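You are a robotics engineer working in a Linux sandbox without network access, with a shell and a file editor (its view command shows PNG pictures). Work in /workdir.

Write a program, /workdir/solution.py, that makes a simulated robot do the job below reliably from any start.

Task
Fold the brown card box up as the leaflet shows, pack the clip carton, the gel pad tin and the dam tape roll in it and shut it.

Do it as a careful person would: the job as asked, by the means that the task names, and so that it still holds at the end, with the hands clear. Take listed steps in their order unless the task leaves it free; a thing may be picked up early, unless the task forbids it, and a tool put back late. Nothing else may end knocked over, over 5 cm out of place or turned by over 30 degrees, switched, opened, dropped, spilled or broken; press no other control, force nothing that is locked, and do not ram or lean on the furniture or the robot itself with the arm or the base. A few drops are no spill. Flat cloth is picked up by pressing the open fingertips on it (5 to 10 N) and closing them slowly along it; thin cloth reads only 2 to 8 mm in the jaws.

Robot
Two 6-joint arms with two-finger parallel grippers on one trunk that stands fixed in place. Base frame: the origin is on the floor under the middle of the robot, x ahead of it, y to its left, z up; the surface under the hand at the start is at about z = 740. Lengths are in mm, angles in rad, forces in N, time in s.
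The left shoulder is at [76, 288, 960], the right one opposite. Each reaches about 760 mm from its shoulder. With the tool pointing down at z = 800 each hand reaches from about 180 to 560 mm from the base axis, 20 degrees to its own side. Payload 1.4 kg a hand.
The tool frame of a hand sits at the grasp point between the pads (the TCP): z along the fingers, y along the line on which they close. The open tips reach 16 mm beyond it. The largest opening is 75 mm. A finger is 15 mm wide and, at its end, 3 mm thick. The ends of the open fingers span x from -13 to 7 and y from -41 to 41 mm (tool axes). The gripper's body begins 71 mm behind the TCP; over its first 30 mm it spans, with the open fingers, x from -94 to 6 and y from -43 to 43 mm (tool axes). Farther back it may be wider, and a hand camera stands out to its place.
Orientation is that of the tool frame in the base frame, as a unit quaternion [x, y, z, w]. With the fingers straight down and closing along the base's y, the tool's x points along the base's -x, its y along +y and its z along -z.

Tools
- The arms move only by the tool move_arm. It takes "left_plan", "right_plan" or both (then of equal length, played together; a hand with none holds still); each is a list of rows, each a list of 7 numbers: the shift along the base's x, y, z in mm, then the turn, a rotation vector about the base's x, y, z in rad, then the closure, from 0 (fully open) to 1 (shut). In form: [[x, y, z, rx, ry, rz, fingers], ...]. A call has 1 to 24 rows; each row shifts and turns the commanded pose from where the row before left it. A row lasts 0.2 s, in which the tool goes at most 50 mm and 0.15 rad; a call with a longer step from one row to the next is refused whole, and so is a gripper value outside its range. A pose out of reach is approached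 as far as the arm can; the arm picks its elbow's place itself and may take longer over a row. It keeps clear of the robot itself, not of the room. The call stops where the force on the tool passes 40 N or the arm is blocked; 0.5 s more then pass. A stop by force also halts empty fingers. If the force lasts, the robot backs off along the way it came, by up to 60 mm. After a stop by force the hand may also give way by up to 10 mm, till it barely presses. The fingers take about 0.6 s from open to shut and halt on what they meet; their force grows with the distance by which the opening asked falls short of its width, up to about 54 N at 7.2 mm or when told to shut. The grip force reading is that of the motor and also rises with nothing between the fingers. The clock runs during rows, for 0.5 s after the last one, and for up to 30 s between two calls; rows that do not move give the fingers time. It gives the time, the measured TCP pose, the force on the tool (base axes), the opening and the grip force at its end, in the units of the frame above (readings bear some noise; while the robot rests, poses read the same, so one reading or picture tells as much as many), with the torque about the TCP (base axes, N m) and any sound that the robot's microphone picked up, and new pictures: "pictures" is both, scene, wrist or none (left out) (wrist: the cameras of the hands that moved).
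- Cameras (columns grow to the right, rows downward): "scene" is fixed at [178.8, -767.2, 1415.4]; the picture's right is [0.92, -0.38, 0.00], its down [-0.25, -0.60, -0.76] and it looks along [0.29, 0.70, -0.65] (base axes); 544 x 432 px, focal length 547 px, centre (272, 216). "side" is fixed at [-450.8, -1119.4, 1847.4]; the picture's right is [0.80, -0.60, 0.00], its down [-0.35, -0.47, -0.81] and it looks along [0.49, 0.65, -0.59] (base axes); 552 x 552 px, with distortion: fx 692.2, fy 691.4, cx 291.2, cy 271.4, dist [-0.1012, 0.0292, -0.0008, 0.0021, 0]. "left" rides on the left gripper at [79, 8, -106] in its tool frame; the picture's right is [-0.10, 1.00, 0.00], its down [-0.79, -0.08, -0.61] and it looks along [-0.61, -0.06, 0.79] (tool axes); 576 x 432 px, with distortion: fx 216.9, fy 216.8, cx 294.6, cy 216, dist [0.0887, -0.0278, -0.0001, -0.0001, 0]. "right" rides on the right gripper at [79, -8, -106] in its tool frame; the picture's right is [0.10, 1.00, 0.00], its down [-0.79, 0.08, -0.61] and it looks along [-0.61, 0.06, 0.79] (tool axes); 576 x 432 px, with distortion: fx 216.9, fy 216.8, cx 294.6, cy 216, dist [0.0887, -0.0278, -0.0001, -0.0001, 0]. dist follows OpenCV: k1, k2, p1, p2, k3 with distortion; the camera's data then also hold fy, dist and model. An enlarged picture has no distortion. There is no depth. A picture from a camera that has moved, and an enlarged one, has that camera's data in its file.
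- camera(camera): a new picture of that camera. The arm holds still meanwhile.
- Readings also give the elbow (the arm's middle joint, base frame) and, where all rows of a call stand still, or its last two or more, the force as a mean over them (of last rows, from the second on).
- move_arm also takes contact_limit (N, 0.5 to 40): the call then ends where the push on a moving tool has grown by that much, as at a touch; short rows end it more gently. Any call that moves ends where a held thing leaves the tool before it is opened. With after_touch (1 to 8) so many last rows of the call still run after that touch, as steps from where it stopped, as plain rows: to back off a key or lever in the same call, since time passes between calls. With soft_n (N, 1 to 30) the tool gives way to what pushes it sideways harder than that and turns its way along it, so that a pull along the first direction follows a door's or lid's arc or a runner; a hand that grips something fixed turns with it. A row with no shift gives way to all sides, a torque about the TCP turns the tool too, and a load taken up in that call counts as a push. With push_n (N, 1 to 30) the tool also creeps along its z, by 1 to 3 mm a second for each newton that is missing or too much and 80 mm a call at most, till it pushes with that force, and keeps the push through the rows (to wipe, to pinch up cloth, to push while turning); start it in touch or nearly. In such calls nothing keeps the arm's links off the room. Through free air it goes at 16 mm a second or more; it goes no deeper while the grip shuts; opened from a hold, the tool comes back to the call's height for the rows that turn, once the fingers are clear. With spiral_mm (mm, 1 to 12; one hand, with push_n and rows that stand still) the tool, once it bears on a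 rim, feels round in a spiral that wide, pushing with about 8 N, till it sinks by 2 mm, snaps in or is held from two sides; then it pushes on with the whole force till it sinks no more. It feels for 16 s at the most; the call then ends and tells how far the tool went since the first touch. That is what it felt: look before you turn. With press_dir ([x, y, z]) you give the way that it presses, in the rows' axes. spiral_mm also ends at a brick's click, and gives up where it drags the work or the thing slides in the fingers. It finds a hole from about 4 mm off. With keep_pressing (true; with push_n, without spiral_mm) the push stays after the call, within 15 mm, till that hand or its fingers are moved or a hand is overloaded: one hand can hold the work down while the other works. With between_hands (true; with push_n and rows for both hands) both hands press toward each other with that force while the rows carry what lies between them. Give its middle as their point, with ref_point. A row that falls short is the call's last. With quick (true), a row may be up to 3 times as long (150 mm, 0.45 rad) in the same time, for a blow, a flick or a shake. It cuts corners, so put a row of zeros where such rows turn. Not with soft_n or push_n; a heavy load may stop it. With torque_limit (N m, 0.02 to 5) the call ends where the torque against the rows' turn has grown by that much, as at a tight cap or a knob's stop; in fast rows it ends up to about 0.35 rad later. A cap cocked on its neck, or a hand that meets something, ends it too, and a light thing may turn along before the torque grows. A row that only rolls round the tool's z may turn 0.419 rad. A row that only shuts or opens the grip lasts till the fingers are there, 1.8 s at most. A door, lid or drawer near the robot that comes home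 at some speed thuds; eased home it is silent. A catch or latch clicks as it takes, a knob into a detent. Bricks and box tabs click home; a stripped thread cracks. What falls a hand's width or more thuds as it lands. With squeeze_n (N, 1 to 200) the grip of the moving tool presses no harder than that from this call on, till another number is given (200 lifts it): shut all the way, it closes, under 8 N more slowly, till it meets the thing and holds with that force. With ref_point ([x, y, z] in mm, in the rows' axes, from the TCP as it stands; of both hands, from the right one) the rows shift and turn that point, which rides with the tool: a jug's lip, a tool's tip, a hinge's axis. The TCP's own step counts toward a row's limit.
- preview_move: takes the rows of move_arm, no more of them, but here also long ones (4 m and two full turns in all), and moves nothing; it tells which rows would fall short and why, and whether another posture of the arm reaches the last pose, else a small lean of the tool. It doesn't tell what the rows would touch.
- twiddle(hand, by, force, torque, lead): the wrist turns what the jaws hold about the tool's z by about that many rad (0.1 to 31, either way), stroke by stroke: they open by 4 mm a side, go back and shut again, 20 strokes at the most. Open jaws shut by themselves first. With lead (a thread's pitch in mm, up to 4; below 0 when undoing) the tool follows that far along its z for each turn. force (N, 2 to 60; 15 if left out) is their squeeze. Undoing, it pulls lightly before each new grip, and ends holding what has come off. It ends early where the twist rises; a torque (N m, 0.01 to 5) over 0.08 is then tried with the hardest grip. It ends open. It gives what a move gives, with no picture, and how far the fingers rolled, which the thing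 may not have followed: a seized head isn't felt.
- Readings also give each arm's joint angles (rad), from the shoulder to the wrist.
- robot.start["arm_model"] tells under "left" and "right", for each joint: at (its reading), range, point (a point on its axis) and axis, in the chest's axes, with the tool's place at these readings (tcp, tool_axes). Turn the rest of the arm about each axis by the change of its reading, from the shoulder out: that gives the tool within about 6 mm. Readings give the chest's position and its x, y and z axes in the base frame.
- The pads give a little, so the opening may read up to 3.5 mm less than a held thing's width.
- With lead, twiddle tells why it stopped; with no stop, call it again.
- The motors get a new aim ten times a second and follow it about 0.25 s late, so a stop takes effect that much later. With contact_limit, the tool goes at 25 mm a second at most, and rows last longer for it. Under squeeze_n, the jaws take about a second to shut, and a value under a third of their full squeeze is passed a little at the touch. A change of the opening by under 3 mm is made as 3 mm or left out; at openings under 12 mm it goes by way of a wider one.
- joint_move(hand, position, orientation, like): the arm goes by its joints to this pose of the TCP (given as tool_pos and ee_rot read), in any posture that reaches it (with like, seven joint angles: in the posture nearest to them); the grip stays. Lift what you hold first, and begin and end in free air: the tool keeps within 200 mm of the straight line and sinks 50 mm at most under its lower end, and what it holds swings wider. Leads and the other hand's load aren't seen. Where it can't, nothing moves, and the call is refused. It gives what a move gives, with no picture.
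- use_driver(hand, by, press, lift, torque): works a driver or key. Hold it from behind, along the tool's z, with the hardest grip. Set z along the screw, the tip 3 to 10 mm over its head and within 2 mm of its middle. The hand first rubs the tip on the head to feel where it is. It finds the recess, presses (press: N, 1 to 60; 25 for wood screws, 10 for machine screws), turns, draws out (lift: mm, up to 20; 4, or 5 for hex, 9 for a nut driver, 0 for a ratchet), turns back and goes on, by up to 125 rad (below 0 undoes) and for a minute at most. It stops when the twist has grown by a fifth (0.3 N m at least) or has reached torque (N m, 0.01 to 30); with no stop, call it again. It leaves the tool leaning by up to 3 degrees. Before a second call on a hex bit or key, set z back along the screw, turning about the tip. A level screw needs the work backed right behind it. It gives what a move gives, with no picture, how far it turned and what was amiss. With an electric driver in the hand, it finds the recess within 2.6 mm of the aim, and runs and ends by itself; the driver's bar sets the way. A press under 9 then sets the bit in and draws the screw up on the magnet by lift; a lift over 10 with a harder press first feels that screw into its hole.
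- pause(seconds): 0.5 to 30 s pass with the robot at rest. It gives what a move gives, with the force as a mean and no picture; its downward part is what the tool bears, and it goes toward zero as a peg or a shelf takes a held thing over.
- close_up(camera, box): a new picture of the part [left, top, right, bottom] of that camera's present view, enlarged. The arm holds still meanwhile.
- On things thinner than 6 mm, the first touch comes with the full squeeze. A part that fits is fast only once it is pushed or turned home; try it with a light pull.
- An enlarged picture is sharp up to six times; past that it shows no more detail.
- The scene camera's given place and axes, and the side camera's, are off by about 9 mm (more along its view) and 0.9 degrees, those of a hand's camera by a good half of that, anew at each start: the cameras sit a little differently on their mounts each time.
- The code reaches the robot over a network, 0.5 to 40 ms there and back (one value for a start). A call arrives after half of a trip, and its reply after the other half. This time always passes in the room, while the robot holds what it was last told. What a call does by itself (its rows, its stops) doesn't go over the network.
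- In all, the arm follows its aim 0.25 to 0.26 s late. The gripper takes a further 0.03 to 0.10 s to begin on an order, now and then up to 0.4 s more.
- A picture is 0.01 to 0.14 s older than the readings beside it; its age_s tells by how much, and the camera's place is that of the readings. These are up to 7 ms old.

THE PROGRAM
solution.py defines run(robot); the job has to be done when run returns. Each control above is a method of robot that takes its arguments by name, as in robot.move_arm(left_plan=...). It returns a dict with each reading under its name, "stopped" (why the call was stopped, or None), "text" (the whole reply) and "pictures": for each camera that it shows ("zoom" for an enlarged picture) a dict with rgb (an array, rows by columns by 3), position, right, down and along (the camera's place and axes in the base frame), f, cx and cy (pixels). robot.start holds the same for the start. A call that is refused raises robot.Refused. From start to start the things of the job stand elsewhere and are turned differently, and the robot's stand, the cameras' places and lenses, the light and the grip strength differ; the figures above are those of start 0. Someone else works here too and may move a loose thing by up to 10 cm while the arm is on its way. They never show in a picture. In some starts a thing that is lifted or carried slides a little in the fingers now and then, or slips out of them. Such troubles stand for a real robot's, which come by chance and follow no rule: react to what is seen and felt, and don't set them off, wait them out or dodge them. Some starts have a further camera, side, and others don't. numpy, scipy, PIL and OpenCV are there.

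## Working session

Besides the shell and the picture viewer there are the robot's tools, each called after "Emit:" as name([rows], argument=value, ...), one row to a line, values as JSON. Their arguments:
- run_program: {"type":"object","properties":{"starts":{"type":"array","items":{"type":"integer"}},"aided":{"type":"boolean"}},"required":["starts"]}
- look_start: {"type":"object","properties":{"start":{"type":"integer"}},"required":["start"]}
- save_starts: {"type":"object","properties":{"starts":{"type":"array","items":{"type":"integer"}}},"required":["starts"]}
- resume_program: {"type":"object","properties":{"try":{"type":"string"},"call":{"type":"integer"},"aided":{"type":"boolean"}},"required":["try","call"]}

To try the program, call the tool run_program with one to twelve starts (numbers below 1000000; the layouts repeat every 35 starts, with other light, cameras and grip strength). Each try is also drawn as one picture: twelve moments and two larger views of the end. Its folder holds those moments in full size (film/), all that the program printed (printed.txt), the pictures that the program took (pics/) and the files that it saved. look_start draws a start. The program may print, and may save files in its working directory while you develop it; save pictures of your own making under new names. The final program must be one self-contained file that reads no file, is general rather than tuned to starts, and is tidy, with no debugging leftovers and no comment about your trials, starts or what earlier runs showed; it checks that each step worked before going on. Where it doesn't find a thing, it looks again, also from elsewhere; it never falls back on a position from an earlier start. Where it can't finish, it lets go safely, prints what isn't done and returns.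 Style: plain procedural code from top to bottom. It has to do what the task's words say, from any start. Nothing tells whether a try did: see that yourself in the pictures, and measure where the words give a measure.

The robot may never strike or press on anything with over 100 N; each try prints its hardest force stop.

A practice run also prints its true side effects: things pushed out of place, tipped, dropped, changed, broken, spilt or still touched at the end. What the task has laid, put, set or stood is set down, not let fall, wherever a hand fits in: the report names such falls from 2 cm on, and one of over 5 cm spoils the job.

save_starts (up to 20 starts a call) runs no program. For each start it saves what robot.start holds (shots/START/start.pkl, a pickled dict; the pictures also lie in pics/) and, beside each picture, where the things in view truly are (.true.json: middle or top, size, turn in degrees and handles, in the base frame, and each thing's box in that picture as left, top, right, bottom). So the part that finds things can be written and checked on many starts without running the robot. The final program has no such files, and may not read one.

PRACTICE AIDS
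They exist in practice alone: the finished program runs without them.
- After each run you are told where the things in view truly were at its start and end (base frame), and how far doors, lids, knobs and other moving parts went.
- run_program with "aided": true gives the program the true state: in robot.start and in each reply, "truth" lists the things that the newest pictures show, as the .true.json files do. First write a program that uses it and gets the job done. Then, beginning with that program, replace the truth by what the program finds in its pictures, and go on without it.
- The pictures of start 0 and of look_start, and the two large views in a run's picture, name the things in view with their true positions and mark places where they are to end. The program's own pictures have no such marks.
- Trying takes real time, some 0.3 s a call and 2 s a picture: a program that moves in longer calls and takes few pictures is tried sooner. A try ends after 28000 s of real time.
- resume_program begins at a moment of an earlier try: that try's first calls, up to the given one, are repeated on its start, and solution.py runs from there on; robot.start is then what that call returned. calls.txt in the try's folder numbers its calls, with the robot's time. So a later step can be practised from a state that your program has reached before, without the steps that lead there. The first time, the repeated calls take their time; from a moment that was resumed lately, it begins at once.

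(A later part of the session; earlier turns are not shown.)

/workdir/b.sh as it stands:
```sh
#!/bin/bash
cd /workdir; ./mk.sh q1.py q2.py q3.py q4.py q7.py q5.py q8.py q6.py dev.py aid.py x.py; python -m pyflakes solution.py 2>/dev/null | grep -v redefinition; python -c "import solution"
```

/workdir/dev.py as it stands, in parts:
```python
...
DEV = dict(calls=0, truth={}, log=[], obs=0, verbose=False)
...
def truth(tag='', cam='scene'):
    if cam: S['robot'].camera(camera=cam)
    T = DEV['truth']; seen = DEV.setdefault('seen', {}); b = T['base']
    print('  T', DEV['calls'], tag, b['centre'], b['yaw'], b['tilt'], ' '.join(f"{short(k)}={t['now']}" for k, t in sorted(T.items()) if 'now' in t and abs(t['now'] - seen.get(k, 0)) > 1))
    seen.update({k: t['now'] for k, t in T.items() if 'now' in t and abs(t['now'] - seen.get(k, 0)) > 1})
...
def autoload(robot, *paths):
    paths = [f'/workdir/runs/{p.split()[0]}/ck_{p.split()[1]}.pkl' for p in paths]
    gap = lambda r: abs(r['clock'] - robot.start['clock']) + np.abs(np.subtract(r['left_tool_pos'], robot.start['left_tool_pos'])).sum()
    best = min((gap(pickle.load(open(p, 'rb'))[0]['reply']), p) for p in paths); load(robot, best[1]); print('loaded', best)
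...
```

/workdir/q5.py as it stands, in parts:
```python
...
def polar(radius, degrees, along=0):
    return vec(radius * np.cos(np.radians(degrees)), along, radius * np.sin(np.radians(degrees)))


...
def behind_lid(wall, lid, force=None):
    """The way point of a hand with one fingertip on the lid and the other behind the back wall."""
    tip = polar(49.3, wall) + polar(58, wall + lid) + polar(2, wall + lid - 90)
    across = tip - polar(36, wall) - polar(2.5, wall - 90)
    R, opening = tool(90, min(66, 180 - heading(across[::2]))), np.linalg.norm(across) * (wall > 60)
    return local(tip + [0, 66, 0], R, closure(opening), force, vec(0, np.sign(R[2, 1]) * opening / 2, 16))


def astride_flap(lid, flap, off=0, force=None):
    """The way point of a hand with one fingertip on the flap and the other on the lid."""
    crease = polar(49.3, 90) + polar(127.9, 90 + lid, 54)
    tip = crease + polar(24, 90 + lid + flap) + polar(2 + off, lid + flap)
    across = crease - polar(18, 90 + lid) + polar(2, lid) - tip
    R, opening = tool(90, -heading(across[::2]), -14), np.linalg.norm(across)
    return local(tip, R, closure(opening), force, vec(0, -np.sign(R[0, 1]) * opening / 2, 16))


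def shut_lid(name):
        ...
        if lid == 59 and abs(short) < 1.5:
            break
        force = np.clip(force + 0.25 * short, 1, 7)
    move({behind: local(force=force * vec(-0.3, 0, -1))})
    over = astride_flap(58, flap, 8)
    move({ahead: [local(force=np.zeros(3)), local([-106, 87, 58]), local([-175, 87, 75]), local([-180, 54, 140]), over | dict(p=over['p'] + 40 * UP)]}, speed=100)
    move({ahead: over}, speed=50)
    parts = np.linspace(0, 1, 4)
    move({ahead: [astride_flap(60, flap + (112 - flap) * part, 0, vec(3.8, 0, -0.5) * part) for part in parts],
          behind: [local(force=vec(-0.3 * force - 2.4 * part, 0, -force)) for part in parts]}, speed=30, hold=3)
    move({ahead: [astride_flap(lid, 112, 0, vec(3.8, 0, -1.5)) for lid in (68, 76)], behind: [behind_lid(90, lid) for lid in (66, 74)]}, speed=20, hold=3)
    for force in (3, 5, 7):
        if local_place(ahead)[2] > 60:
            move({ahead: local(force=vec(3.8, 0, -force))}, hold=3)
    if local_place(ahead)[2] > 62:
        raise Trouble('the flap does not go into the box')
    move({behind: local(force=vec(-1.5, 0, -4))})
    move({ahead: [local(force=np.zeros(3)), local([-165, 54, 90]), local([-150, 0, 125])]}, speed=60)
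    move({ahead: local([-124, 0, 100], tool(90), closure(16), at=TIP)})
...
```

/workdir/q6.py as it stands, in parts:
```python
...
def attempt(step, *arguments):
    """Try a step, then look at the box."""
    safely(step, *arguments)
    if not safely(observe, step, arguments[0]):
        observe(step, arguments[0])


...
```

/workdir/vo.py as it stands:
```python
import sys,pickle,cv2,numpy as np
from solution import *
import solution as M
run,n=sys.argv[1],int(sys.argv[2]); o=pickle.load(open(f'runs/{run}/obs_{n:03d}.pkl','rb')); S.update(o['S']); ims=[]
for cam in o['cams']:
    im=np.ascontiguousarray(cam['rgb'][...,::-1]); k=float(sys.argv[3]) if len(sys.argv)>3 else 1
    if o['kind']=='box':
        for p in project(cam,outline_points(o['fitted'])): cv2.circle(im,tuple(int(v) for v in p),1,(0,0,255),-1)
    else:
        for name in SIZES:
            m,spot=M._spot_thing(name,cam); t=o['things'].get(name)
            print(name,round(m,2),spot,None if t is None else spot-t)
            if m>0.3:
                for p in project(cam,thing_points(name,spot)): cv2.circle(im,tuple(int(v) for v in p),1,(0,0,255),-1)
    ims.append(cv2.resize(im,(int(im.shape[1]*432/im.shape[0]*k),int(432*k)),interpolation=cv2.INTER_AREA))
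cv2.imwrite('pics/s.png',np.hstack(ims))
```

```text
truly, at the start (base frame, mm): brown card box middle [334.0, 4.0, 741.0], turned -71.0 degrees; clip carton middle [494.0, -256.0, 750.0], turned -28.0 degrees; brown card box inside top [336.0, 5.0, 743.0], turned -71.0 degrees; gel pad tin middle [508.0, -153.0, 749.0], turned -114.0 degrees; dam tape roll middle [376.0, 270.0, 749.0], turned 173.0 degrees; brown card box right side middle [371.0, -101.0, 741.0], turned to -0.0 degrees (shut 90.0, open 0.0); brown card box right front ear middle [281.0, -132.0, 741.0], turned to -0.0 degrees (shut 90.0, open 0.0); brown card box left side middle [298.0, 109.0, 741.0], turned to 0.0 degrees (shut 90.0, open 0.0); brown card box left back ear middle [386.0, 140.0, 741.0], turned to 0.0 degrees (shut 90.0, open 0.0); brown card box right back ear middle [459.0, -70.0, 741.0], turned to 0.0 degrees (shut 90.0, open 0.0); brown card box left front ear middle [208.0, 78.0, 741.0], turned to -0.0 degrees (shut 90.0, open 0.0); brown card box back wall middle [423.0, 35.0, 741.0], turned to -0.0 degrees (shut 90.0, open 0.0); brown card box front wall middle [246.0, -26.0, 741.0], turned to -0.0 degrees (shut 90.0, open 0.0); brown card box wall top middle [220.0, -36.0, 741.0], turned to -0.0 degrees (shut 90.0, open 0.0); brown card box left lid wing middle [477.0, 160.0, 741.0], turned to 0.0 degrees (shut 90.0, open 0.0); brown card box inner wall middle [194.0, -45.0, 741.0], turned to -0.0 degrees (shut 90.0, open 0.0)
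truly, at the end (base frame, mm): brown card box middle [386.0, -24.0, 741.0], turned -4.0 degrees; clip carton middle [430.0, -27.0, 753.0], turned 86.0 degrees; brown card box inside top [386.0, -22.0, 743.0], turned -4.0 degrees; gel pad tin middle [378.0, 0.0, 752.0], turned -72.0 degrees; dam tape roll middle [337.0, -45.0, 752.0], turned 170.0 degrees; brown card box wall top middle [382.0, -90.0, 791.0], turned to 88.6 degrees (shut 90.0, open 0.0); brown card box left front ear middle [324.0, -86.0, 766.0], turned to 89.6 degrees (shut 90.0, open 0.0); brown card box front wall middle [381.0, -93.0, 766.0], turned to 89.4 degrees (shut 90.0, open 0.0); brown card box inner wall middle [382.0, -86.0, 767.0], turned to 90.5 degrees (shut 90.0, open 0.0); brown card box lid flap middle [382.0, -81.0, 765.0], turned to 84.7 degrees (shut 90.0, open 0.0); brown card box right front ear middle [439.0, -93.0, 766.0], turned to 89.6 degrees (shut 90.0, open 0.0); brown card box left back ear middle [331.0, 46.0, 766.0], turned to 89.4 degrees (shut 90.0, open 0.0); brown card box back wall middle [390.0, 46.0, 766.0], turned to 87.6 degrees (shut 90.0, open 0.0); brown card box left side middle [299.0, -18.0, 766.0], turned to 89.7 degrees (shut 90.0, open 0.0); brown card box left lid wing middle [304.0, -14.0, 769.0], turned to 88.7 degrees (shut 90.0, open 0.0); brown card box lid middle [386.0, -17.0, 788.0], turned to 95.0 degrees (shut 90.0, open 0.0)
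truly, parts that move: brown card box right side turns from 90 (shut) to 0 (open) degrees: -0 at the start, -0 to 138.9 on the way, 89.7 at the end; brown card box right front ear turns from 90 (shut) to 0 (open) degrees: -0 at the start, -8.9 to 153.7 on the way, 89.6 at the end; brown card box left side turns from 90 (shut) to 0 (open) degrees: 0 at the start, 0 to 138.5 on the way, 89.7 at the end; brown card box left back ear turns from 90 (shut) to 0 (open) degrees: 0 at the start, -8.2 to 154.4 on the way, 89.4 at the end; brown card box right back ear turns from 90 (shut) to 0 (open) degrees: 0 at the start, -8.9 to 153.8 on the way, 89.4 at the end; brown card box left front ear turns from 90 (shut) to 0 (open) degrees: -0 at the start, -8.2 to 153.9 on the way, 89.6 at the end; brown card box back wall turns from 90 (shut) to 0 (open) degrees: -0 at the start, -2 to 90.5 on the way, 87.6 at the end; brown card box front wall turns from 90 (shut) to 0 (open) degrees: -0 at the start, -1.6 to 91.2 on the way, 89.4 at the end
['The box is folded, packed and shut.'] drawn back 1

start 124: the program ran to its end; ended at 1180 s after 433 calls; force stops 0; side effects: none; picture: runs/095_start124/film.png
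truly, at the start (base frame, mm): brown card box middle [461.0, 2.0, 741.0], turned -178.0 degrees; clip carton middle [331.0, -407.0, 750.0], turned 138.0 degrees; brown card box inside top [461.0, 0.0, 743.0], turned -178.0 degrees; gel pad tin middle [306.0, -292.0, 749.0], turned 158.0 degrees; dam tape roll middle [437.0, 249.0, 749.0], turned -169.0 degrees; brown card box right lid wing middle [368.0, -187.0, 741.0], turned to 0.0 degrees (shut 90.0, open 0.0); brown card box right back ear middle [354.0, -96.0, 741.0], turned to 0.0 degrees (shut 90.0, open 0.0); brown card box lid middle [468.0, -180.0, 741.0], turned to -0.0 degrees (shut 90.0, open 0.0); brown card box lid flap middle [471.0, -264.0, 741.0], turned to 0.0 degrees (shut 90.0, open 0.0); brown card box back wall middle [465.0, -92.0, 741.0], turned to -0.0 degrees (shut 90.0, open 0.0); brown card box right side middle [350.0, -2.0, 741.0], turned to -0.0 degrees (shut 90.0, open 0.0); brown card box left lid wing middle [569.0, -180.0, 741.0], turned to 0.0 degrees (shut 90.0, open 0.0); brown card box left back ear middle [576.0, -87.0, 741.0], turned to 0.0 degrees (shut 90.0, open 0.0); brown card box right front ear middle [347.0, 92.0, 741.0], turned to -0.0 degrees (shut 90.0, open 0.0); brown card box left side middle [573.0, 6.0, 741.0], turned to -0.0 degrees (shut 90.0, open 0.0); brown card box front wall middle [458.0, 95.0, 741.0], turned to -0.0 degrees (shut 90.0, open 0.0)
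truly, at the end (base frame, mm): brown card box middle [377.0, -20.0, 741.0], turned -2.0 degrees; clip carton middle [422.0, -20.0, 753.0], turned -91.0 degrees; brown card box inside top [377.0, -19.0, 743.0], turned -2.0 degrees; gel pad tin middle [366.0, 6.0, 752.0], turned 155.0 degrees; dam tape roll middle [330.0, -37.0, 752.0], turned -169.0 degrees; brown card box left front ear middle [318.0, -85.0, 766.0], turned to 89.6 degrees (shut 90.0, open 0.0); brown card box wall top middle [375.0, -86.0, 791.0], turned to 88.9 degrees (shut 90.0, open 0.0); brown card box front wall middle [375.0, -90.0, 766.0], turned to 89.4 degrees (shut 90.0, open 0.0); brown card box inner wall middle [375.0, -82.0, 766.0], turned to 90.2 degrees (shut 90.0, open 0.0); brown card box lid flap middle [375.0, -78.0, 768.0], turned to 86.1 degrees (shut 90.0, open 0.0); brown card box left back ear middle [320.0, 47.0, 766.0], turned to 89.5 degrees (shut 90.0, open 0.0); brown card box back wall middle [379.0, 50.0, 766.0], turned to 87.5 degrees (shut 90.0, open 0.0); brown card box left side middle [290.0, -18.0, 766.0], turned to 89.4 degrees (shut 90.0, open 0.0); brown card box left lid wing middle [295.0, -13.0, 771.0], turned to 88.5 degrees (shut 90.0, open 0.0); brown card box lid middle [377.0, -13.0, 789.0], turned to 93.6 degrees (shut 90.0, open 0.0); brown card box right back ear middle [438.0, 44.0, 766.0], turned to 89.4 degrees (shut 90.0, open 0.0)
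truly, parts that move: brown card box right lid wing turns from 90 (shut) to 0 (open) degrees: 0 at the start, -0.2 to 151.2 on the way, 88.7 at the end; brown card box right back ear turns from 90 (shut) to 0 (open) degrees: 0 at the start, -10 to 154.1 on the way, 89.4 at the end; brown card box lid turns from 90 (shut) to 0 (open) degrees: -0 at the start, -0.7 to 93.6 on the way, 93.6 at the end; brown card box lid flap turns from 90 (shut) to 0 (open) degrees: 0 at the start, -17 to 115.1 on the way, 86.1 at the end; brown card box back wall turns from 90 (shut) to 0 (open) degrees: -0 at the start, -1.5 to 90.5 on the way, 87.5 at the end; brown card box right side turns from 90 (shut) to 0 (open) degrees: -0 at the start, -0 to 139.4 on the way, 89.4 at the end; brown card box left lid wing turns from 90 (shut) to 0 (open) degrees: 0 at the start, 0 to 150.5 on the way, 88.5 at the end; brown card box left back ear turns from 90 (shut) to 0 (open) degrees: 0 at the start, -11.6 to 153.7 on the way, 89.5 at the end
['The box is folded, packed and shut.'] drawn back 0

start 125: the program ran to its end; ended at 1257 s after 468 calls; force stops 1, the hardest at 40 N; side effects: none; picture: runs/095_start125/film.png
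truly, at the start (base frame, mm): brown card box middle [537.0, -155.0, 741.0], turned 106.0 degrees; clip carton middle [305.0, -404.0, 750.0], turned 161.0 degrees; brown card box inside top [535.0, -155.0, 743.0], turned 106.0 degrees; gel pad tin middle [504.0, -468.0, 749.0], turned -153.0 degrees; dam tape roll middle [602.0, 73.0, 749.0], turned 151.0 degrees; brown card box lid flap middle [281.0, -230.0, 741.0], turned to 0.0 degrees (shut 90.0, open 0.0); brown card box lid middle [362.0, -206.0, 741.0], turned to -0.0 degrees (shut 90.0, open 0.0); brown card box right lid wing middle [331.0, -111.0, 741.0], turned to 0.0 degrees (shut 90.0, open 0.0); brown card box left lid wing middle [387.0, -303.0, 741.0], turned to 0.0 degrees (shut 90.0, open 0.0); brown card box right back ear middle [416.0, -75.0, 741.0], turned to 0.0 degrees (shut 90.0, open 0.0); brown card box back wall middle [447.0, -181.0, 741.0], turned to -0.0 degrees (shut 90.0, open 0.0); brown card box left back ear middle [479.0, -287.0, 741.0], turned to 0.0 degrees (shut 90.0, open 0.0); brown card box right side middle [505.0, -48.0, 741.0], turned to -0.0 degrees (shut 90.0, open 0.0); brown card box left side middle [568.0, -261.0, 741.0], turned to -0.0 degrees (shut 90.0, open 0.0); brown card box right front ear middle [596.0, -21.0, 741.0], turned to -0.0 degrees (shut 90.0, open 0.0); brown card box front wall middle [627.0, -128.0, 741.0], turned to -0.0 degrees (shut 90.0, open 0.0)
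truly, at the end (base frame, mm): brown card box middle [392.0, -17.0, 741.0], turned 0.0 degrees; clip carton middle [438.0, -15.0, 753.0], turned -90.0 degrees; brown card box inside top [392.0, -15.0, 743.0], turned 0.0 degrees; gel pad tin middle [384.0, 8.0, 752.0], turned -171.0 degrees; dam tape roll middle [345.0, -32.0, 752.0], turned 150.0 degrees; brown card box left front ear middle [334.0, -83.0, 766.0], turned to 89.6 degrees (shut 90.0, open 0.0); brown card box wall top middle [392.0, -83.0, 790.0], turned to 91.4 degrees (shut 90.0, open 0.0); brown card box front wall middle [392.0, -87.0, 766.0], turned to 89.4 degrees (shut 90.0, open 0.0); brown card box inner wall middle [392.0, -79.0, 766.0], turned to 87.7 degrees (shut 90.0, open 0.0); brown card box lid flap middle [392.0, -75.0, 769.0], turned to 86.4 degrees (shut 90.0, open 0.0); brown card box right front ear middle [449.0, -83.0, 766.0], turned to 89.6 degrees (shut 90.0, open 0.0); brown card box left back ear middle [333.0, 49.0, 766.0], turned to 89.4 degrees (shut 90.0, open 0.0); brown card box back wall middle [392.0, 53.0, 766.0], turned to 87.4 degrees (shut 90.0, open 0.0); brown card box left side middle [305.0, -17.0, 766.0], turned to 89.4 degrees (shut 90.0, open 0.0); brown card box left lid wing middle [310.0, -13.0, 771.0], turned to 88.5 degrees (shut 90.0, open 0.0); brown card box lid middle [392.0, -10.0, 790.0], turned to 93.3 degrees (shut 90.0, open 0.0)
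truly, parts that move: brown card box lid flap turns from 90 (shut) to 0 (open) degrees: 0 at the start, -9.3 to 115.3 on the way, 86.4 at the end; brown card box lid turns from 90 (shut) to 0 (open) degrees: -0 at the start, -0.8 to 93.3 on the way, 93.3 at the end; brown card box right lid wing turns from 90 (shut) to 0 (open) degrees: 0 at the start, 0 to 151.5 on the way, 88.9 at the end; brown card box left lid wing turns from 90 (shut) to 0 (open) degrees: 0 at the start, 0 to 150.6 on the way, 88.5 at the end; brown card box right back ear turns from 90 (shut) to 0 (open) degrees: 0 at the start, -12.7 to 153.1 on the way, 89.4 at the end; brown card box back wall turns from 90 (shut) to 0 (open) degrees: -0 at the start, -1 to 90.5 on the way, 87.4 at the end; brown card box left back ear turns from 90 (shut) to 0 (open) degrees: 0 at the start, -7.2 to 154.1 on the way, 89.4 at the end; brown card box right side turns from 90 (shut) to 0 (open) degrees: -0 at the start, -0 to 140.7 on the way, 89.5 at the end
['The box is folded, packed and shut.'] drawn back 1

start 127: the program ran to its end; ended at 1253 s after 450 calls; force stops 0; side effects: none; picture: runs/095_start127/film.png
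truly, at the start (base frame, mm): brown card box middle [437.0, -28.0, 741.0], turned -124.0 degrees; clip carton middle [273.0, -229.0, 750.0], turned 147.0 degrees; brown card box inside top [438.0, -29.0, 743.0], turned -124.0 degrees; gel pad tin middle [437.0, -264.0, 749.0], turned 7.0 degrees; dam tape roll middle [388.0, 196.0, 749.0], turned -92.0 degrees; brown card box right side middle [375.0, -120.0, 741.0], turned to 0.0 degrees (shut 90.0, open 0.0); brown card box right back ear middle [453.0, -172.0, 741.0], turned to 0.0 degrees (shut 90.0, open 0.0); brown card box right front ear middle [296.0, -67.0, 741.0], turned to -0.0 degrees (shut 90.0, open 0.0); brown card box inner wall middle [313.0, 55.0, 741.0], turned to -0.0 degrees (shut 90.0, open 0.0); brown card box wall top middle [336.0, 40.0, 741.0], turned to -0.0 degrees (shut 90.0, open 0.0); brown card box front wall middle [359.0, 24.0, 741.0], turned to -0.0 degrees (shut 90.0, open 0.0); brown card box right lid wing middle [536.0, -214.0, 741.0], turned to 0.0 degrees (shut 90.0, open 0.0); brown card box back wall middle [515.0, -80.0, 741.0], turned to -0.0 degrees (shut 90.0, open 0.0); brown card box left front ear middle [420.0, 117.0, 741.0], turned to -0.0 degrees (shut 90.0, open 0.0); brown card box lid middle [589.0, -129.0, 741.0], turned to -0.0 degrees (shut 90.0, open 0.0); brown card box left side middle [499.0, 65.0, 741.0], turned to 0.0 degrees (shut 90.0, open 0.0)
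truly, at the end (base frame, mm): brown card box middle [380.0, -29.0, 741.0], turned -1.0 degrees; clip carton middle [426.0, -30.0, 753.0], turned -90.0 degrees; brown card box inside top [380.0, -28.0, 743.0], turned -1.0 degrees; gel pad tin middle [368.0, -3.0, 752.0], turned 5.0 degrees; dam tape roll middle [331.0, -51.0, 752.0], turned -92.0 degrees; brown card box left front ear middle [322.0, -94.0, 766.0], turned to 89.6 degrees (shut 90.0, open 0.0); brown card box wall top middle [379.0, -95.0, 791.0], turned to 87.4 degrees (shut 90.0, open 0.0); brown card box front wall middle [379.0, -99.0, 766.0], turned to 89.4 degrees (shut 90.0, open 0.0); brown card box inner wall middle [379.0, -92.0, 767.0], turned to 91.7 degrees (shut 90.0, open 0.0); brown card box lid flap middle [379.0, -87.0, 769.0], turned to 86.6 degrees (shut 90.0, open 0.0); brown card box right front ear middle [437.0, -96.0, 766.0], turned to 89.6 degrees (shut 90.0, open 0.0); brown card box left back ear middle [322.0, 37.0, 766.0], turned to 89.5 degrees (shut 90.0, open 0.0); brown card box back wall middle [381.0, 41.0, 766.0], turned to 87.4 degrees (shut 90.0, open 0.0); brown card box left side middle [294.0, -28.0, 766.0], turned to 90.5 degrees (shut 90.0, open 0.0); brown card box left lid wing middle [298.0, -24.0, 772.0], turned to 88.7 degrees (shut 90.0, open 0.0); brown card box lid middle [380.0, -22.0, 790.0], turned to 93.0 degrees (shut 90.0, open 0.0)
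truly, parts that move: brown card box right side turns from 90 (shut) to 0 (open) degrees: 0 at the start, 0 to 140 on the way, 89.3 at the end; brown card box right back ear turns from 90 (shut) to 0 (open) degrees: 0 at the start, -11.3 to 153.3 on the way, 89.4 at the end; brown card box right front ear turns from 90 (shut) to 0 (open) degrees: -0 at the start, -11.3 to 154.3 on the way, 89.6 at the end; brown card box inner wall turns from 90 (shut) to 0 (open) degrees: -0 at the start, -0 to 109.8 on the way, 91.7 at the end; brown card box wall top turns from 90 (shut) to 0 (open) degrees: -0 at the start, -0.4 to 98.5 on the way, 87.4 at the end; brown card box front wall turns from 90 (shut) to 0 (open) degrees: -0 at the start, -1.6 to 91.1 on the way, 89.4 at the end; brown card box right lid wing turns from 90 (shut) to 0 (open) degrees: 0 at the start, 0 to 150.1 on the way, 88.4 at the end; brown card box back wall turns from 90 (shut) to 0 (open) degrees: -0 at the start, -1.1 to 90.5 on the way, 87.4 at the end
['The box is folded, packed and shut.'] drawn back 0
```

```bash
cd /workdir && python sm.py 095 | cut -c1-220
```

```text
== 095_start107 25 steps; last: shut_lid lid | seen #41 0.81 382 -30 0.5 bw=88 lid=93 lf=88 rlw=90 | err 1.2 0.2 0.2
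  The box is folded, packed and shut.
== 095_start110 26 steps; last: shut_lid lid | seen #46 0.79 390 -18 -3.2 bw=88 lid=89 lf=87 | err 1.4 0.6 0.0 lid:89(93)
  286 hold_front [ 440. -150. : seen #21 0.45 442 -134 5.7 b=0 | err 0.9 -2.6 -0.2
  286 hold_front [ 440. -150. : seen #22 0.47 442 -133 5.7 bw=39 | err 0.8 -1.9 -0.2
  The box is folded, packed and shut.
== 095_start112 28 steps; last: shut_lid lid | seen #49 0.78 381 -20 -1.5 bw=86 lid=92 lf=90 | err 0.8 -0.6 -0.4
  STOP 56 slide_blank:1071 stopped in row 18 (right hand): the arm was blocked (hand on something outside)
  52 slide_blank [338. 0. -90: seen #7 0.04 423 82 -110.4  | err 68.5 69.7 -15.6
  293 hold_front [ 440. -150. : seen #23 0.48 440 -133 5.6 b=0 | err 1.4 -2.1 -0.1
  293 hold_front [ 440. -150. : seen #24 0.48 440 -133 5.6  | err 1.4 -2.1 -0.1
  STOP 361 carry:1647 stopped in row 10 (right hand): the held thing left the tool
  again 369 carry clip carton after: found #34 +1 carton [ 419. -329.  740.   55.] err 1 -2 0
  The box is folded, packed and shut.
== 095_start116 31 steps; last: shut_lid lid | seen #53 0.78 384 -26 -1.1 bw=87 lid=91 lf=88 llw=90 | err 1.4 -0.6 0.4
  60 slide_blank [338. 0. -90: seen #9 0.10 355 -13 -88.7  | err -38.6 -153.3 88.7
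  60 slide_blank [338. 0. -90: seen #10 0.05 346 47 -22.1  | err -47.7 -92.8 155.3
  75 slide_blank [338. 0. -90: seen #12 0.02 349 -9 -89.2  | err -22.1 -94.3 48.4
  86 slide_blank [338. 0. -90: seen #14 0.07 337 -9 -81.7  | err -25.6 -62.4 28.5
  344 hold_front [ 440. -150. : seen #31 0.52 441 -137 5.9 b=0 bw=42 | err 0.7 -4.2 0.2
  344 hold_front [ 440. -150. : seen #32 0.52 441 -137 5.9  | err 0.7 -4.2 0.2
  hover #39 0.95 carton [ 438.  -411.5  740.    59. ] err 7 -0 0
  The box is folded, packed and shut.
== 095_start118 29 steps; last: shut_lid lid | seen #49 0.72 387 -30 -2.0 bw=86 lid=93 lf=88 | err 0.8 -0.4 0.0
  STOP 77 slide_blank:1076 stopped in row 3 (right hand): the arm was blocked (hand on something outside)
  70 slide_blank [338. 0. -90: seen #9 0.06 459 145 88.0  | err 12.1 146.2 80.2
  84 slide_blank [338. 0. -90: seen #11 0.08 331 18 -95.1  | err -28.8 77.8 -31.9
  The box is folded, packed and shut.
== 095_start119 27 steps; last: shut_lid lid | seen #46 0.76 391 -28 -0.4 bw=88 lid=94 lf=88 | err 1.1 -0.0 -0.4
  314 hold_front [ 440. -150. : seen #22 0.52 438 -141 5.6 b=0 bw=41 | err 0.6 -4.9 -0.3
  314 hold_front [ 440. -150. : seen #23 0.52 438 -141 5.6  | err 0.6 -4.9 -0.3
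  The box is folded, packed and shut.
== 095_start120 27 steps; last: shut_lid lid | seen #45 0.72 383 -23 -2.3 bw=87 lid=89 lf=87 | err 0.6 0.5 -0.2 lid:89(94)
  53 slide_blank [338. 0. -90: seen #7 0.11 347 -18 -85.6  | err -7.2 19.2 -15.4
  The box is folded, packed and shut.
== 095_start121 29 steps; last: shut_lid lid | seen #51 0.69 379 -19 -0.5 bw=91 lid=92 lf=88 | err 0.7 1.4 0.1
  STOP 75 slide_blank:1071 None ["right hand out of reach, approached as far as the arm can: row 4 (row 4: the arm would meet the robot's body; short by
  STOP 78 back_off:733 None ["right hand out of reach, approached as far as the arm can: row 7 (row 7: the arm would meet the robot's body; short by 17.
  70 slide_blank [338. 0. -90: seen #9 0.06 344 126 43.0  | err 13.2 160.2 62.0
  70 slide_blank [338. 0. -90: seen #10 0.06 315 16 102.5  | err -15.8 50.0 121.5
  85 slide_blank [338. 0. -90: seen #12 0.09 334 -15 -82.3  | err -11.8 16.4 -15.3
  The box is folded, packed and shut.
== 095_start122 27 steps; last: shut_lid lid | seen #48 0.78 384 -24 -3.6 bw=88 lid=95 lf=88 | err 1.0 0.1 0.2
  STOP 77 slide_blank:1071 stopped in row 4 (left hand): the force on the tool passed its limit at 40 N 
  318 fold_wing left lid wing: seen #26 0.43 444 -122 6.1 bw=45 llw=91 | err -0.6 19.8 0.0 bw:45(39)
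  The box is folded, packed and shut.
== 095_start124 27 steps; last: shut_lid lid | seen #44 0.81 383 -23 -1.7 bw=86 lid=90 lf=87 | err 0.5 -0.7 -0.1
  46 slide_blank [338. 0. -90: seen #7 0.06 338 -4 -84.9  | err -19.2 -56.9 26.1
  The box is folded, packed and shut.
== 095_start125 28 steps; last: shut_lid lid | seen #47 0.85 381 -22 -0.6 bw=87 lid=92 lf=88 | err 0.1 -1.0 -0.6
  45 slide_blank [338. 0. -90: seen #5 0.04 383 -18 -138.0  | err -17.0 -66.7 29.8
  57 slide_blank [338. 0. -90: seen #7 0.07 346 -5 -84.8  | err -10.4 -61.5 27.3
  STOP 117 hold_down:1180 stopped in row 6 (right hand): the force on the tool passed its limit at 40 N 
  again 124 push_over left side after: seen #12 0.92 339 6 -93.4  | err 0.2 -0.1 -0.4
  hover #37 0.84 tin [ 491.  -477.5  740.     0. ] err -2 -6 0
  The box is folded, packed and shut.
== 095_start127 28 steps; last: shut_lid lid | seen #48 0.76 377 -26 -0.4 bw=87 lid=89 lf=87 | err 1.0 -0.5 0.5
  301 hold_front [ 440. -150. : seen #23 0.38 440 -135 4.6 b=0 bw=40 | err 1.9 0.1 0.1
  301 hold_front [ 440. -150. : seen #24 0.38 440 -135 4.6  | err 1.9 0.1 0.1
  again 316 hold_front [ 440. -150. 5.] after: seen #25 0.80 437 -137 4.4  | err 1.5 -0.4 0.2
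  hover #38 0.80 tin [ 458.5 -458.5  740.     0. ] err 7 -2 0
  The box is folded, packed and shut.
```

```bash
cd /workdir && for d in runs/095_start*; do echo "== $d"; awk '/shut_lid lid/{f=1} f' $d/log.txt | grep -E "^ +14(31|36|38|41|44|45|48) |seen" | cut -c1-150; done
```

```text
== runs/095_start107
   1431 l -43 65 75 e 5 -1 -5 w68.2 F -1 0 -3 | 
   1436 r -119 49 87 e -3 -5 -3 w26.5 l -45 65 72 e 4 -1 -9 w68.0 F 4 -0 -0 | bw=89 lid=66 lf=104
   1438 r -123 48 51 e -1 -6 -6 w26.5 l -54 65 60 e 1 -1 -8 w65.1 F 4 -0 -2 | bw=87 lid=84
   1444 l -53 66 59 e 2 -0 -8 w65.1 F -2 -0 -4 | lf=101
   1445 r -150 1 127 e -0 1 2 w26.2 F 0 0 0 | lf=92
   1448 r -125 -1 48 e -1 -1 -2 w17.2 l -58 66 49 e 0 0 -4 w62.2 F 0 0 -6 | bw=90 lid=92 lf=89
  seen #41 0.81 382 -30 0.5 bw=88 lid=93 lf=88 rlw=90 | err 1.2 0.2 0.2 
== runs/095_start110
   1431 l -41 66 75 e 7 -0 -6 w68.2 F -1 0 -3 | 
   1436 r -117 44 85 e -1 -10 -5 w26.5 l -45 65 73 e 4 -1 -8 w68.0 F 4 0 -0 | 382 -23 741 -3 0 bw=86 lid=69 lf=106
   1438 r -122 43 49 e 1 -11 -8 w26.3 l -54 66 61 e 1 -0 -7 w65.3 F 4 0 -2 | lbe=89 lid=84 rbe=89
   1444 l -53 66 61 e 2 0 -7 w65.3 F -2 -0 -4 | 383 -21 741 -3 0 
   1445 r -150 -2 123 e -0 -2 -2 w26.3 F 0 0 0 | lf=92
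   1448 r -127 -4 48 e -3 -4 -2 w17.3 l -56 67 50 e 2 1 -3 w62.3 F 0 0 -6 | bw=88 lid=93 lf=87
  seen #46 0.79 390 -18 -3.2 bw=88 lid=89 lf=87 | err 1.4 0.6 0.0 lid:89(93)
== runs/095_start112
   1431 l -46 66 78 e 3 -0 -3 w68.9 F -1 -0 -2 | 
   1436 r -119 50 86 e -3 -4 -3 w25.6 l -48 65 75 e 1 -1 -6 w68.8 F 4 -0 -0 | bw=86 lid=69 lf=103
   1438 r -123 50 51 e -1 -4 -5 w28.4 l -56 66 62 e -1 -0 -5 w66.1 F 4 -0 -2 | 371 -20 741 -1 0 lid=83 lf=105
   1444 l -55 66 61 e 0 -0 -6 w66.1 F -2 -0 -4 | 
   1445 r -150 1 124 e 0 1 -1 w28.4 F 0 0 0 | lf=92
   1448 r -126 -0 49 e -2 -0 -1 w16.4 l -59 66 49 e -1 0 -3 w63.0 F 0 0 -6 | bw=88 lid=93 lf=87
  seen #49 0.78 381 -20 -1.5 bw=86 lid=92 lf=90 | err 0.8 -0.6 -0.4 
== runs/095_start116
   1431 l -43 64 76 e 6 -2 -5 w68.6 F -0 0 -2 | 
   1436 r -115 50 86 e 1 -4 -3 w26.4 l -47 62 76 e 2 -4 -5 w68.6 F 4 -0 -0 | 386 -25 741 -1 0 bw=86 lid=69 lf=104
   1438 r -121 49 52 e 2 -5 -4 w26.3 l -53 63 63 e 2 -3 -5 w65.8 F 4 -0 -2 | lid=83
   1444 l -53 63 62 e 2 -3 -5 w65.8 F -1 -0 -4 | 
   1445 r -150 1 123 e 0 1 -2 w26.2 F 0 0 0 | lbe=89 lf=92
   1448 r -126 -1 50 e -2 -1 0 w17.2 l -58 64 50 e 0 -2 -2 w62.6 F 0 0 -6 | bw=89 lid=92 lf=88
  seen #53 0.78 384 -26 -1.1 bw=87 lid=91 lf=88 llw=90 | err 1.4 -0.6 0.4 
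== runs/095_start118
   1431 l -48 67 80 e 1 1 -1 w68.1 F -0 0 -2 | 
   1436 r -116 49 88 e -0 -5 -2 w26.6 l -49 66 77 e -0 -0 -3 w68.5 F 4 -0 -0 | 391 -29 741 -1 0 bw=88 lid=64 lf=108
   1438 r -121 49 51 e 2 -5 -6 w26.3 l -55 66 63 e 0 -0 -4 w65.5 F 4 -0 -2 | lid=83
   1444 l -54 66 60 e 1 -0 -7 w65.5 F -2 0 -4 | 
   1445 r -150 -1 121 e -0 -1 -4 w26.3 F 0 0 0 | lbe=89 lf=92
   1448 r -126 -3 49 e -2 -3 -1 w17.0 l -60 65 49 e -2 -1 -3 w62.2 F 0 0 -6 | 391 -31 741 -2 0 lid=92 lf=87
  seen #49 0.72 387 -30 -2.0 bw=86 lid=93 lf=88 | err 0.8 -0.4 0.0 
== runs/095_start119
   1431 l -46 68 77 e 3 2 -4 w68.0 F -0 0 -1 | 
   1436 r -119 48 87 e -3 -6 -2 w26.6 l -49 66 74 e 0 -0 -7 w68.0 F 4 0 -0 | 389 -28 741 0 0 bw=88 lid=66 lf=106
   1438 r -122 47 52 e 1 -7 -4 w26.3 l -56 66 63 e -1 0 -4 w65.5 F 4 0 -2 | bw=86 lid=82 lf=108 rbe=89
   1444 l -56 66 62 e -1 0 -5 w65.5 F -1 0 -4 | 388 -26 741 -1 0 
   1445 r -152 -2 123 e -2 -2 -2 w26.3 F 0 0 0 | lbe=89 lf=92
   1448 r -128 -3 48 e -4 -3 -2 w17.3 l -59 67 49 e -1 1 -4 w62.3 F 0 0 -6 | bw=89 lid=93 lf=87
  seen #46 0.76 391 -28 -0.4 bw=88 lid=94 lf=88 | err 1.1 -0.0 -0.4 
== runs/095_start120
   1431 l -44 65 76 e 5 -1 -5 w68.2 F -0 0 -1 | 
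   1436 r -117 53 89 e -1 -1 -1 w26.2 l -46 64 74 e 2 -2 -7 w68.5 F 4 -0 -0 | 376 -22 741 -1 0 bw=86 lid=69 lf=97
   1438 r -122 50 52 e 0 -4 -4 w26.2 l -52 65 62 e 3 -1 -5 w65.6 F 4 -0 -2 | lid=82 lf=100
   1444 l -52 65 61 e 3 -1 -7 w65.9 F -2 0 -4 | 
   1445 r -152 1 124 e -2 1 -1 w26.2 F 0 0 0 | 375 -20 741 -2 0 lid=84 lf=92
   1448 r -128 -2 47 e -4 -2 -3 w17.0 l -57 66 49 e 1 -0 -3 w62.7 F 0 0 -6 | 375 -22 741 -2 0 bw=88 lid=93 lf=87
  seen #45 0.72 383 -23 -2.3 bw=87 lid=89 lf=87 | err 0.6 0.5 -0.2 lid:89(94)
== runs/095_start121
   1431 l -43 63 76 e 6 -3 -5 w68.8 F -1 0 -2 | 
   1436 r -114 51 85 e 2 -3 -5 w26.2 l -45 62 74 e 4 -4 -7 w68.8 F 4 -0 -0 | 387 -20 741 0 0 bw=88 lid=68 lf=107
   1438 r -119 51 50 e 4 -3 -6 w26.2 l -51 63 61 e 4 -3 -6 w66.1 F 4 -0 -2 | lid=83
   1444 l -51 63 60 e 4 -3 -8 w66.1 F -2 0 -4 | lf=105
   1445 r -148 4 123 e 2 4 -2 w26.2 F 0 0 0 | lbe=89 lf=92
   1448 r -124 0 49 e -0 0 -1 w17.1 l -55 64 48 e 3 -2 -4 w63.1 F 0 0 -6 | bw=89 lid=92 lf=88
  seen #51 0.69 379 -19 -0.5 bw=91 lid=92 lf=88 | err 0.7 1.4 0.1 
== runs/095_start122
   1431 l -44 66 76 e 5 -0 -5 w68.8 F -1 -0 -3 | 
   1436 r -113 51 88 e 3 -3 -2 w28.5 l -46 64 71 e 3 -2 -10 w68.8 F 4 0 -0 | 387 -22 741 -3 0 bw=85 lbe=89 lid=74 lf=86 rbe=89
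   1438 r -121 47 56 e 1 -7 -0 w28.5 l -53 64 64 e 2 -2 -3 w65.9 F 4 0 -2 | bw=90 lid=76 lf=98
   1444 l -51 64 58 e 4 -2 -9 w65.9 F -2 0 -4 | bw=87 lid=86 lf=92
   1445 r -152 -0 122 e -2 -0 -3 w28.1 F 0 0 0 | 
   1448 r -127 -3 43 e -3 -3 -7 w17.4 l -57 64 47 e 1 -2 -5 w62.5 F 0 0 -6 | 386 -24 741 -4 0 bw=89 lid=94 lf=86 rbe=92
  seen #48 0.78 384 -24 -3.6 bw=88 lid=95 lf=88 | err 1.0 0.1 0.2 
== runs/095_start124
   1431 l -42 66 75 e 7 0 -6 w68.1 F -1 0 -2 | 
   1436 r -115 54 89 e 1 -0 -1 w26.3 l -45 65 74 e 4 -1 -7 w68.1 F 4 -0 -0 | 378 -20 741 -1 0 bw=85 lbe=89 lid=72 lf=95 rbe=89
   1438 r -123 51 52 e -0 -3 -4 w26.3 l -52 66 62 e 3 -0 -5 w65.5 F 4 -0 -2 | bw=86 lid=82 lf=97
   1444 l -50 66 60 e 5 -0 -8 w65.5 F -2 0 -4 | lid=84 lf=94
   1445 r -151 2 124 e -1 2 -1 w26.3 F 0 0 0 | 378 -18 741 -1 0 lf=92
   1448 r -127 -1 48 e -3 -1 -2 w17.0 l -56 67 49 e 2 1 -4 w62.2 F 0 0 -6 | 378 -21 741 -2 0 bw=89 lid=92 lf=87 rbe=91
  seen #44 0.81 383 -23 -1.7 bw=86 lid=90 lf=87 | err 0.5 -0.7 -0.1 
== runs/095_start125
   1431 l -46 65 78 e 3 -1 -3 w68.4 F -1 -0 -2 | 
   1436 r -114 46 85 e 2 -8 -5 w27.3 l -48 63 75 e 1 -3 -5 w68.4 F 4 0 -0 | 392 -16 741 1 0 bw=87 lid=68 lf=109
   1438 r -119 45 49 e 4 -9 -7 w27.0 l -53 64 62 e 2 -2 -5 w65.4 F 4 0 -2 | lid=84 lf=108
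   1444 l -52 64 60 e 3 -2 -7 w65.4 F -1 0 -4 | 393 -14 741 0 0 lf=104
   1445 r -148 -1 121 e 2 -1 -4 w27.0 F 0 0 0 | lbe=89 lf=92
   1448 r -126 -5 48 e -2 -5 -2 w15.9 l -59 64 49 e -1 -2 -3 w62.4 F 0 0 -6 | 393 -18 741 0 0 lid=93 lf=87
  seen #47 0.85 381 -22 -0.6 bw=87 lid=92 lf=88 | err 0.1 -1.0 -0.6 
== runs/095_start127
   1431 l -45 66 77 e 4 0 -3 w68.5 F -1 0 -2 | 
   1436 r -115 48 87 e 1 -6 -3 w26.5 l -48 64 76 e 1 -2 -5 w68.5 F 4 0 -0 | 380 -29 741 0 0 bw=86 lid=68 lf=104
   1438 r -122 48 52 e 1 -6 -4 w26.2 l -54 66 62 e 1 -0 -5 w65.5 F 4 0 -2 | lid=82
   1444 l -54 66 61 e 1 -0 -6 w65.8 F -2 0 -4 | 
   1445 r -151 -2 123 e -1 -2 -2 w26.0 F 0 0 0 | lbe=89 lf=92
   1448 r -126 -3 49 e -2 -3 -1 w17.2 l -58 66 50 e 0 -0 -3 w62.5 F 0 0 -6 | lid=92 lf=87
  seen #48 0.76 377 -26 -0.4 bw=87 lid=89 lf=87 | err 1.0 -0.5 0.5 
```

```bash
cd /workdir && python vo.py 095_start127 23 0.8; grep -n -A12 "hold_front" runs/095_start127/log.txt | head -40 | cut -c1-160; grep -n -B3 -A12 "left the tool" runs/095_start112/log.txt | cut -c1-200 | head -40; grep "^>" runs/095_start12[24]/log.txt | grep shut
```

```text
75:> 301 hold_front [ 440. -150.    5.] t 833
76-  seen #23 0.38 440 -135 4.6 b=0 bw=40 | err 1.9 0.1 0.1 
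77-  seen #24 0.38 440 -135 4.6  | err 1.9 0.1 0.1 
78-  seen #25 0.80 437 -137 4.4  | err 1.5 -0.4 0.2 
79:> 316 hold_front [ 440. -150.    5.] t 876
80-  seen #26 0.71 438 -143 6.0  | err 0.6 -0.3 0.1 
81-> 323 fold_wing left lid wing t 891
82-  seen #27 0.66 441 -143 6.6 llw=89 | err 2.0 1.0 0.5 
83:> 336 hold_front [ 400. -120.   20.] t 933
84-  seen #28 0.68 406 -123 17.5  | err 2.3 0.8 0.5 
85-> 339 fold_wing right lid wing t 939
86-  seen #29 0.69 404 -121 17.5 bw=33 rlw=90 | err 2.1 0.7 0.3 
87-> 352 shift_by_front [375. -30.   0.] t 980
88-  seen #30 0.85 377 -28 -0.1  | err 0.6 0.2 0.7 
89-> 356 fold_flap lid flap t 992
90-  seen #31 0.83 377 -28 0.3 lf=66 | err 0.5 -0.1 0.3 
91-  found #32 +1 carton [ 408. -411.  740.  120.] err 7 -1 1
92-> 367 carry clip carton t 1032
93-  hover #33 0.97 carton [ 404.5 -413.5  740.   120. ] err 4 -3 1
94-   grasp [(45.8, 11.9)]
95-  seen #34 0.82 377 -29 0.2  | err 0.5 -0.4 0.2 
60-   1268 r -18 2 46 e 0 2 7 w35.3 F 0 0 -5 | iw=11 rs=90 wt=94
61-   1268 r -19 2 44 e 3 2 16 w29.7 F -1 0 -4 | iw=17 wt=92
62-   1268 r -21 1 41 e -0 1 23 w26.3 F -2 -0 -8 | fw=90 iw=21 lfe=99 rfe=94 wt=90
63:   STOP 254 press_along:1268 stopped in row 4 (right hand): the held thing left the tool; the commanded pose is now the measured one []
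64:   STOP 255 press_along:1268 stopped in row 4 (right hand): the held thing left the tool; the commanded pose is now the measured one []
65-   1268 r -18 0 17 e 1 0 4 w20.3 F -2 0 -7 | 374 -1 741 1 0 iw=69 lfe=91 rfe=91
66-   1309 r -6 1 18 e 1 1 5 w8.6 F -2 -0 -2 | iw=110 lfe=90 wt=70
67-   1314 r -5 2 18 e 2 2 5 w8.6 F 0 0 0 | 
68-   1315 r -9 1 15 e 0 1 -1 w12.8 F -2 -0 0 | iw=106 rs=88
69-   1316 r -6 1 15 e 1 1 -1 w9.2 F -2 -0 -2 | iw=109
70-   1319 r -4 2 13 e 3 2 3 w9.2 F 0 0 -10 | iw=100 wt=80
71-   SOUND 262 roll_front:1319 heard: click, click
72-   1319 r -4 2 10 e 3 2 -0 w9.5 F 0 0 -17 | 
73-  seen #20 0.84 385 -1 0.6 fw=89 wt=78 iw=101 rs=89 ls=89 | err 1.1 -0.5 -0.2 
74-> 267 press_tabs wall top t 756
75-  seen #21 0.86 384 -2 0.6 wt=90 iw=90 | err 0.6 -1.3 -0.3 
76-> 281 raise_back back wall t 785
--
93-> 353 carry clip carton t 1002
94-  hover #32 0.98 carton [ 411.  -409.5  740.    45. ] err 1 -2 1
95-   grasp [(46.3, 8.6)]
96:   STOP 361 carry:1647 stopped in row 10 (right hand): the held thing left the tool; the commanded pose is now the measured one []
97:Drawing back: a move was cut short (stopped in row 10 (right hand): the held thing left the tool; the commanded pose is now the measured one)
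98-  seen #33 0.78 381 -22 -0.6  | err 1.3 -0.8 -0.2 
99-  found #34 +1 carton [ 419. -329.  740.   55.] err 1 -2 0
100-> 369 carry clip carton t 1040
101-  hover #35 0.98 carton [ 419.5 -328.5  740.    55. ] err 1 -2 0
102-   grasp [(45.7, 14.3)]
103-  seen #36 0.78 381 -22 -0.6  | err 1.1 -0.8 -0.2 
104-  found #37 +0 carton [426.5 -22.  743.   89. ] err 0 -0 -1
105-  found #38 +1 tin [ 516.5 -409.5  740.     0. ] err 0 -3 0
106-> 386 carry gel pad tin t 1083
107-  hover #39 0.85 tin [ 516.5 -407.   740.     0. ] err 0 -0 0
108-   grasp [(49.9, 9.5)]
109-  seen #40 0.79 381 -22 -0.6  | err 1.2 -0.8 -0.2 
runs/095_start122/log.txt:> 428 shut_lid lid t 1191
runs/095_start124/log.txt:> 405 shut_lid lid t 1105
```

View /workdir/pics/s.png

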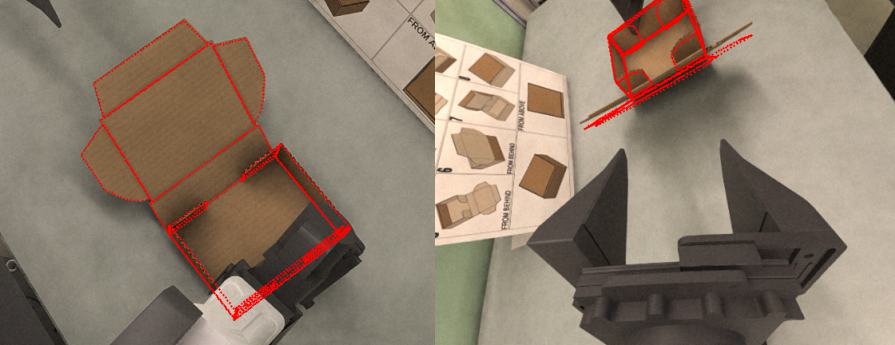

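```bash
cd /workdir && python - <<'E'
s=open('q5.py').read()
s=s.replace("tip = crease + polar(24, 90 + lid + flap)","tip = crease + polar(30, 90 + lid + flap)")
s=s.replace("astride_flap(60, flap + (112 - flap) * part","astride_flap(59, flap + (112 - flap) * part")
s=s.replace("for lid in (68, 76)], behind: [behind_lid(90, lid) for lid in (66, 74)]","for lid in (67, 74)], behind: [behind_lid(90, lid) for lid in (66, 74)]")
open('q5.py','w').write(s)
E
cat > x.py <<'E'
def run(robot):
    autoload(robot,'086_start72 390','089_start84 455','095_start122 428','095_start124 405'); DEV['verbose']=['shut_lid']
    attempt(shut_lid,'lid'); truth()
E
./b.sh; python dry2.py runs/095_start122/ck_428.pkl "shut_lid('lid')" | tail -10
```

```text
1433 r m=0.54 x=301 low=61 tips [-92.  54. 149.] [-139.   54.  148.] lean 14 cmd-off 6 gap=72
1434 r m=0.57 x=301 low=150 tips [-92.  54. 109.] [-139.   54.  108.] lean 14 cmd-off 14 gap=88
1436 r m=0.77 x=300 low=119 tips [-93.  54. 108.] [-116.   54.   86.] lean 45 cmd-off 14 | l m=0.88 x=344 low=78 tips [ 2. 66. 36.] [-49.  66.  81.] lean 41 cmd-off 18 gap=80
1438 r m=0.67 x=300 low=75 tips [-105.   54.   82.] [-122.   54.   55.] lean 59 cmd-off 17 | l m=0.77 x=344 low=78 tips [ 2. 66. 36.] [-55.  66.  67.] lean 28 cmd-off 18 gap=79
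1444 l m=0.77 x=344 low=80 tips [ 2. 66. 36.] [-55.  66.  67.] lean 28 cmd-off 26 gap=79
1445 r m=0.61 x=245 low=75 tips [-133.    0.  152.] [-150.    0.  125.] lean 59 cmd-off 2 gap=79
1446 r m=0.47 x=248 low=136 tips [-116.   -0.  100.] [-132.    0.  100.] lean 0 cmd-off 5 gap=61
1447 r m=0.51 x=276 low=102 tips [-116.   -0.   66.] [-132.    0.   66.] lean 0 cmd-off 13 gap=52
1448 r m=0.59 x=276 low=86 tips [-116.   -0.   50.] [-132.    0.   50.] lean 0 cmd-off 28 | l m=0.54 x=344 low=78 tips [ 3. 66. 36.] [-58.  66.  52.] lean 15 cmd-off 16 gap=21
1454 r m=0.40 x=276 low=86 tips [-142.    0.  130.] [-158.    0.  130.] lean 0 cmd-off 13 | l m=0.54 x=344 low=78 tips [70. 66. 74.] [10. 66. 90.] lean 15 cmd-off 9 gap=21
```

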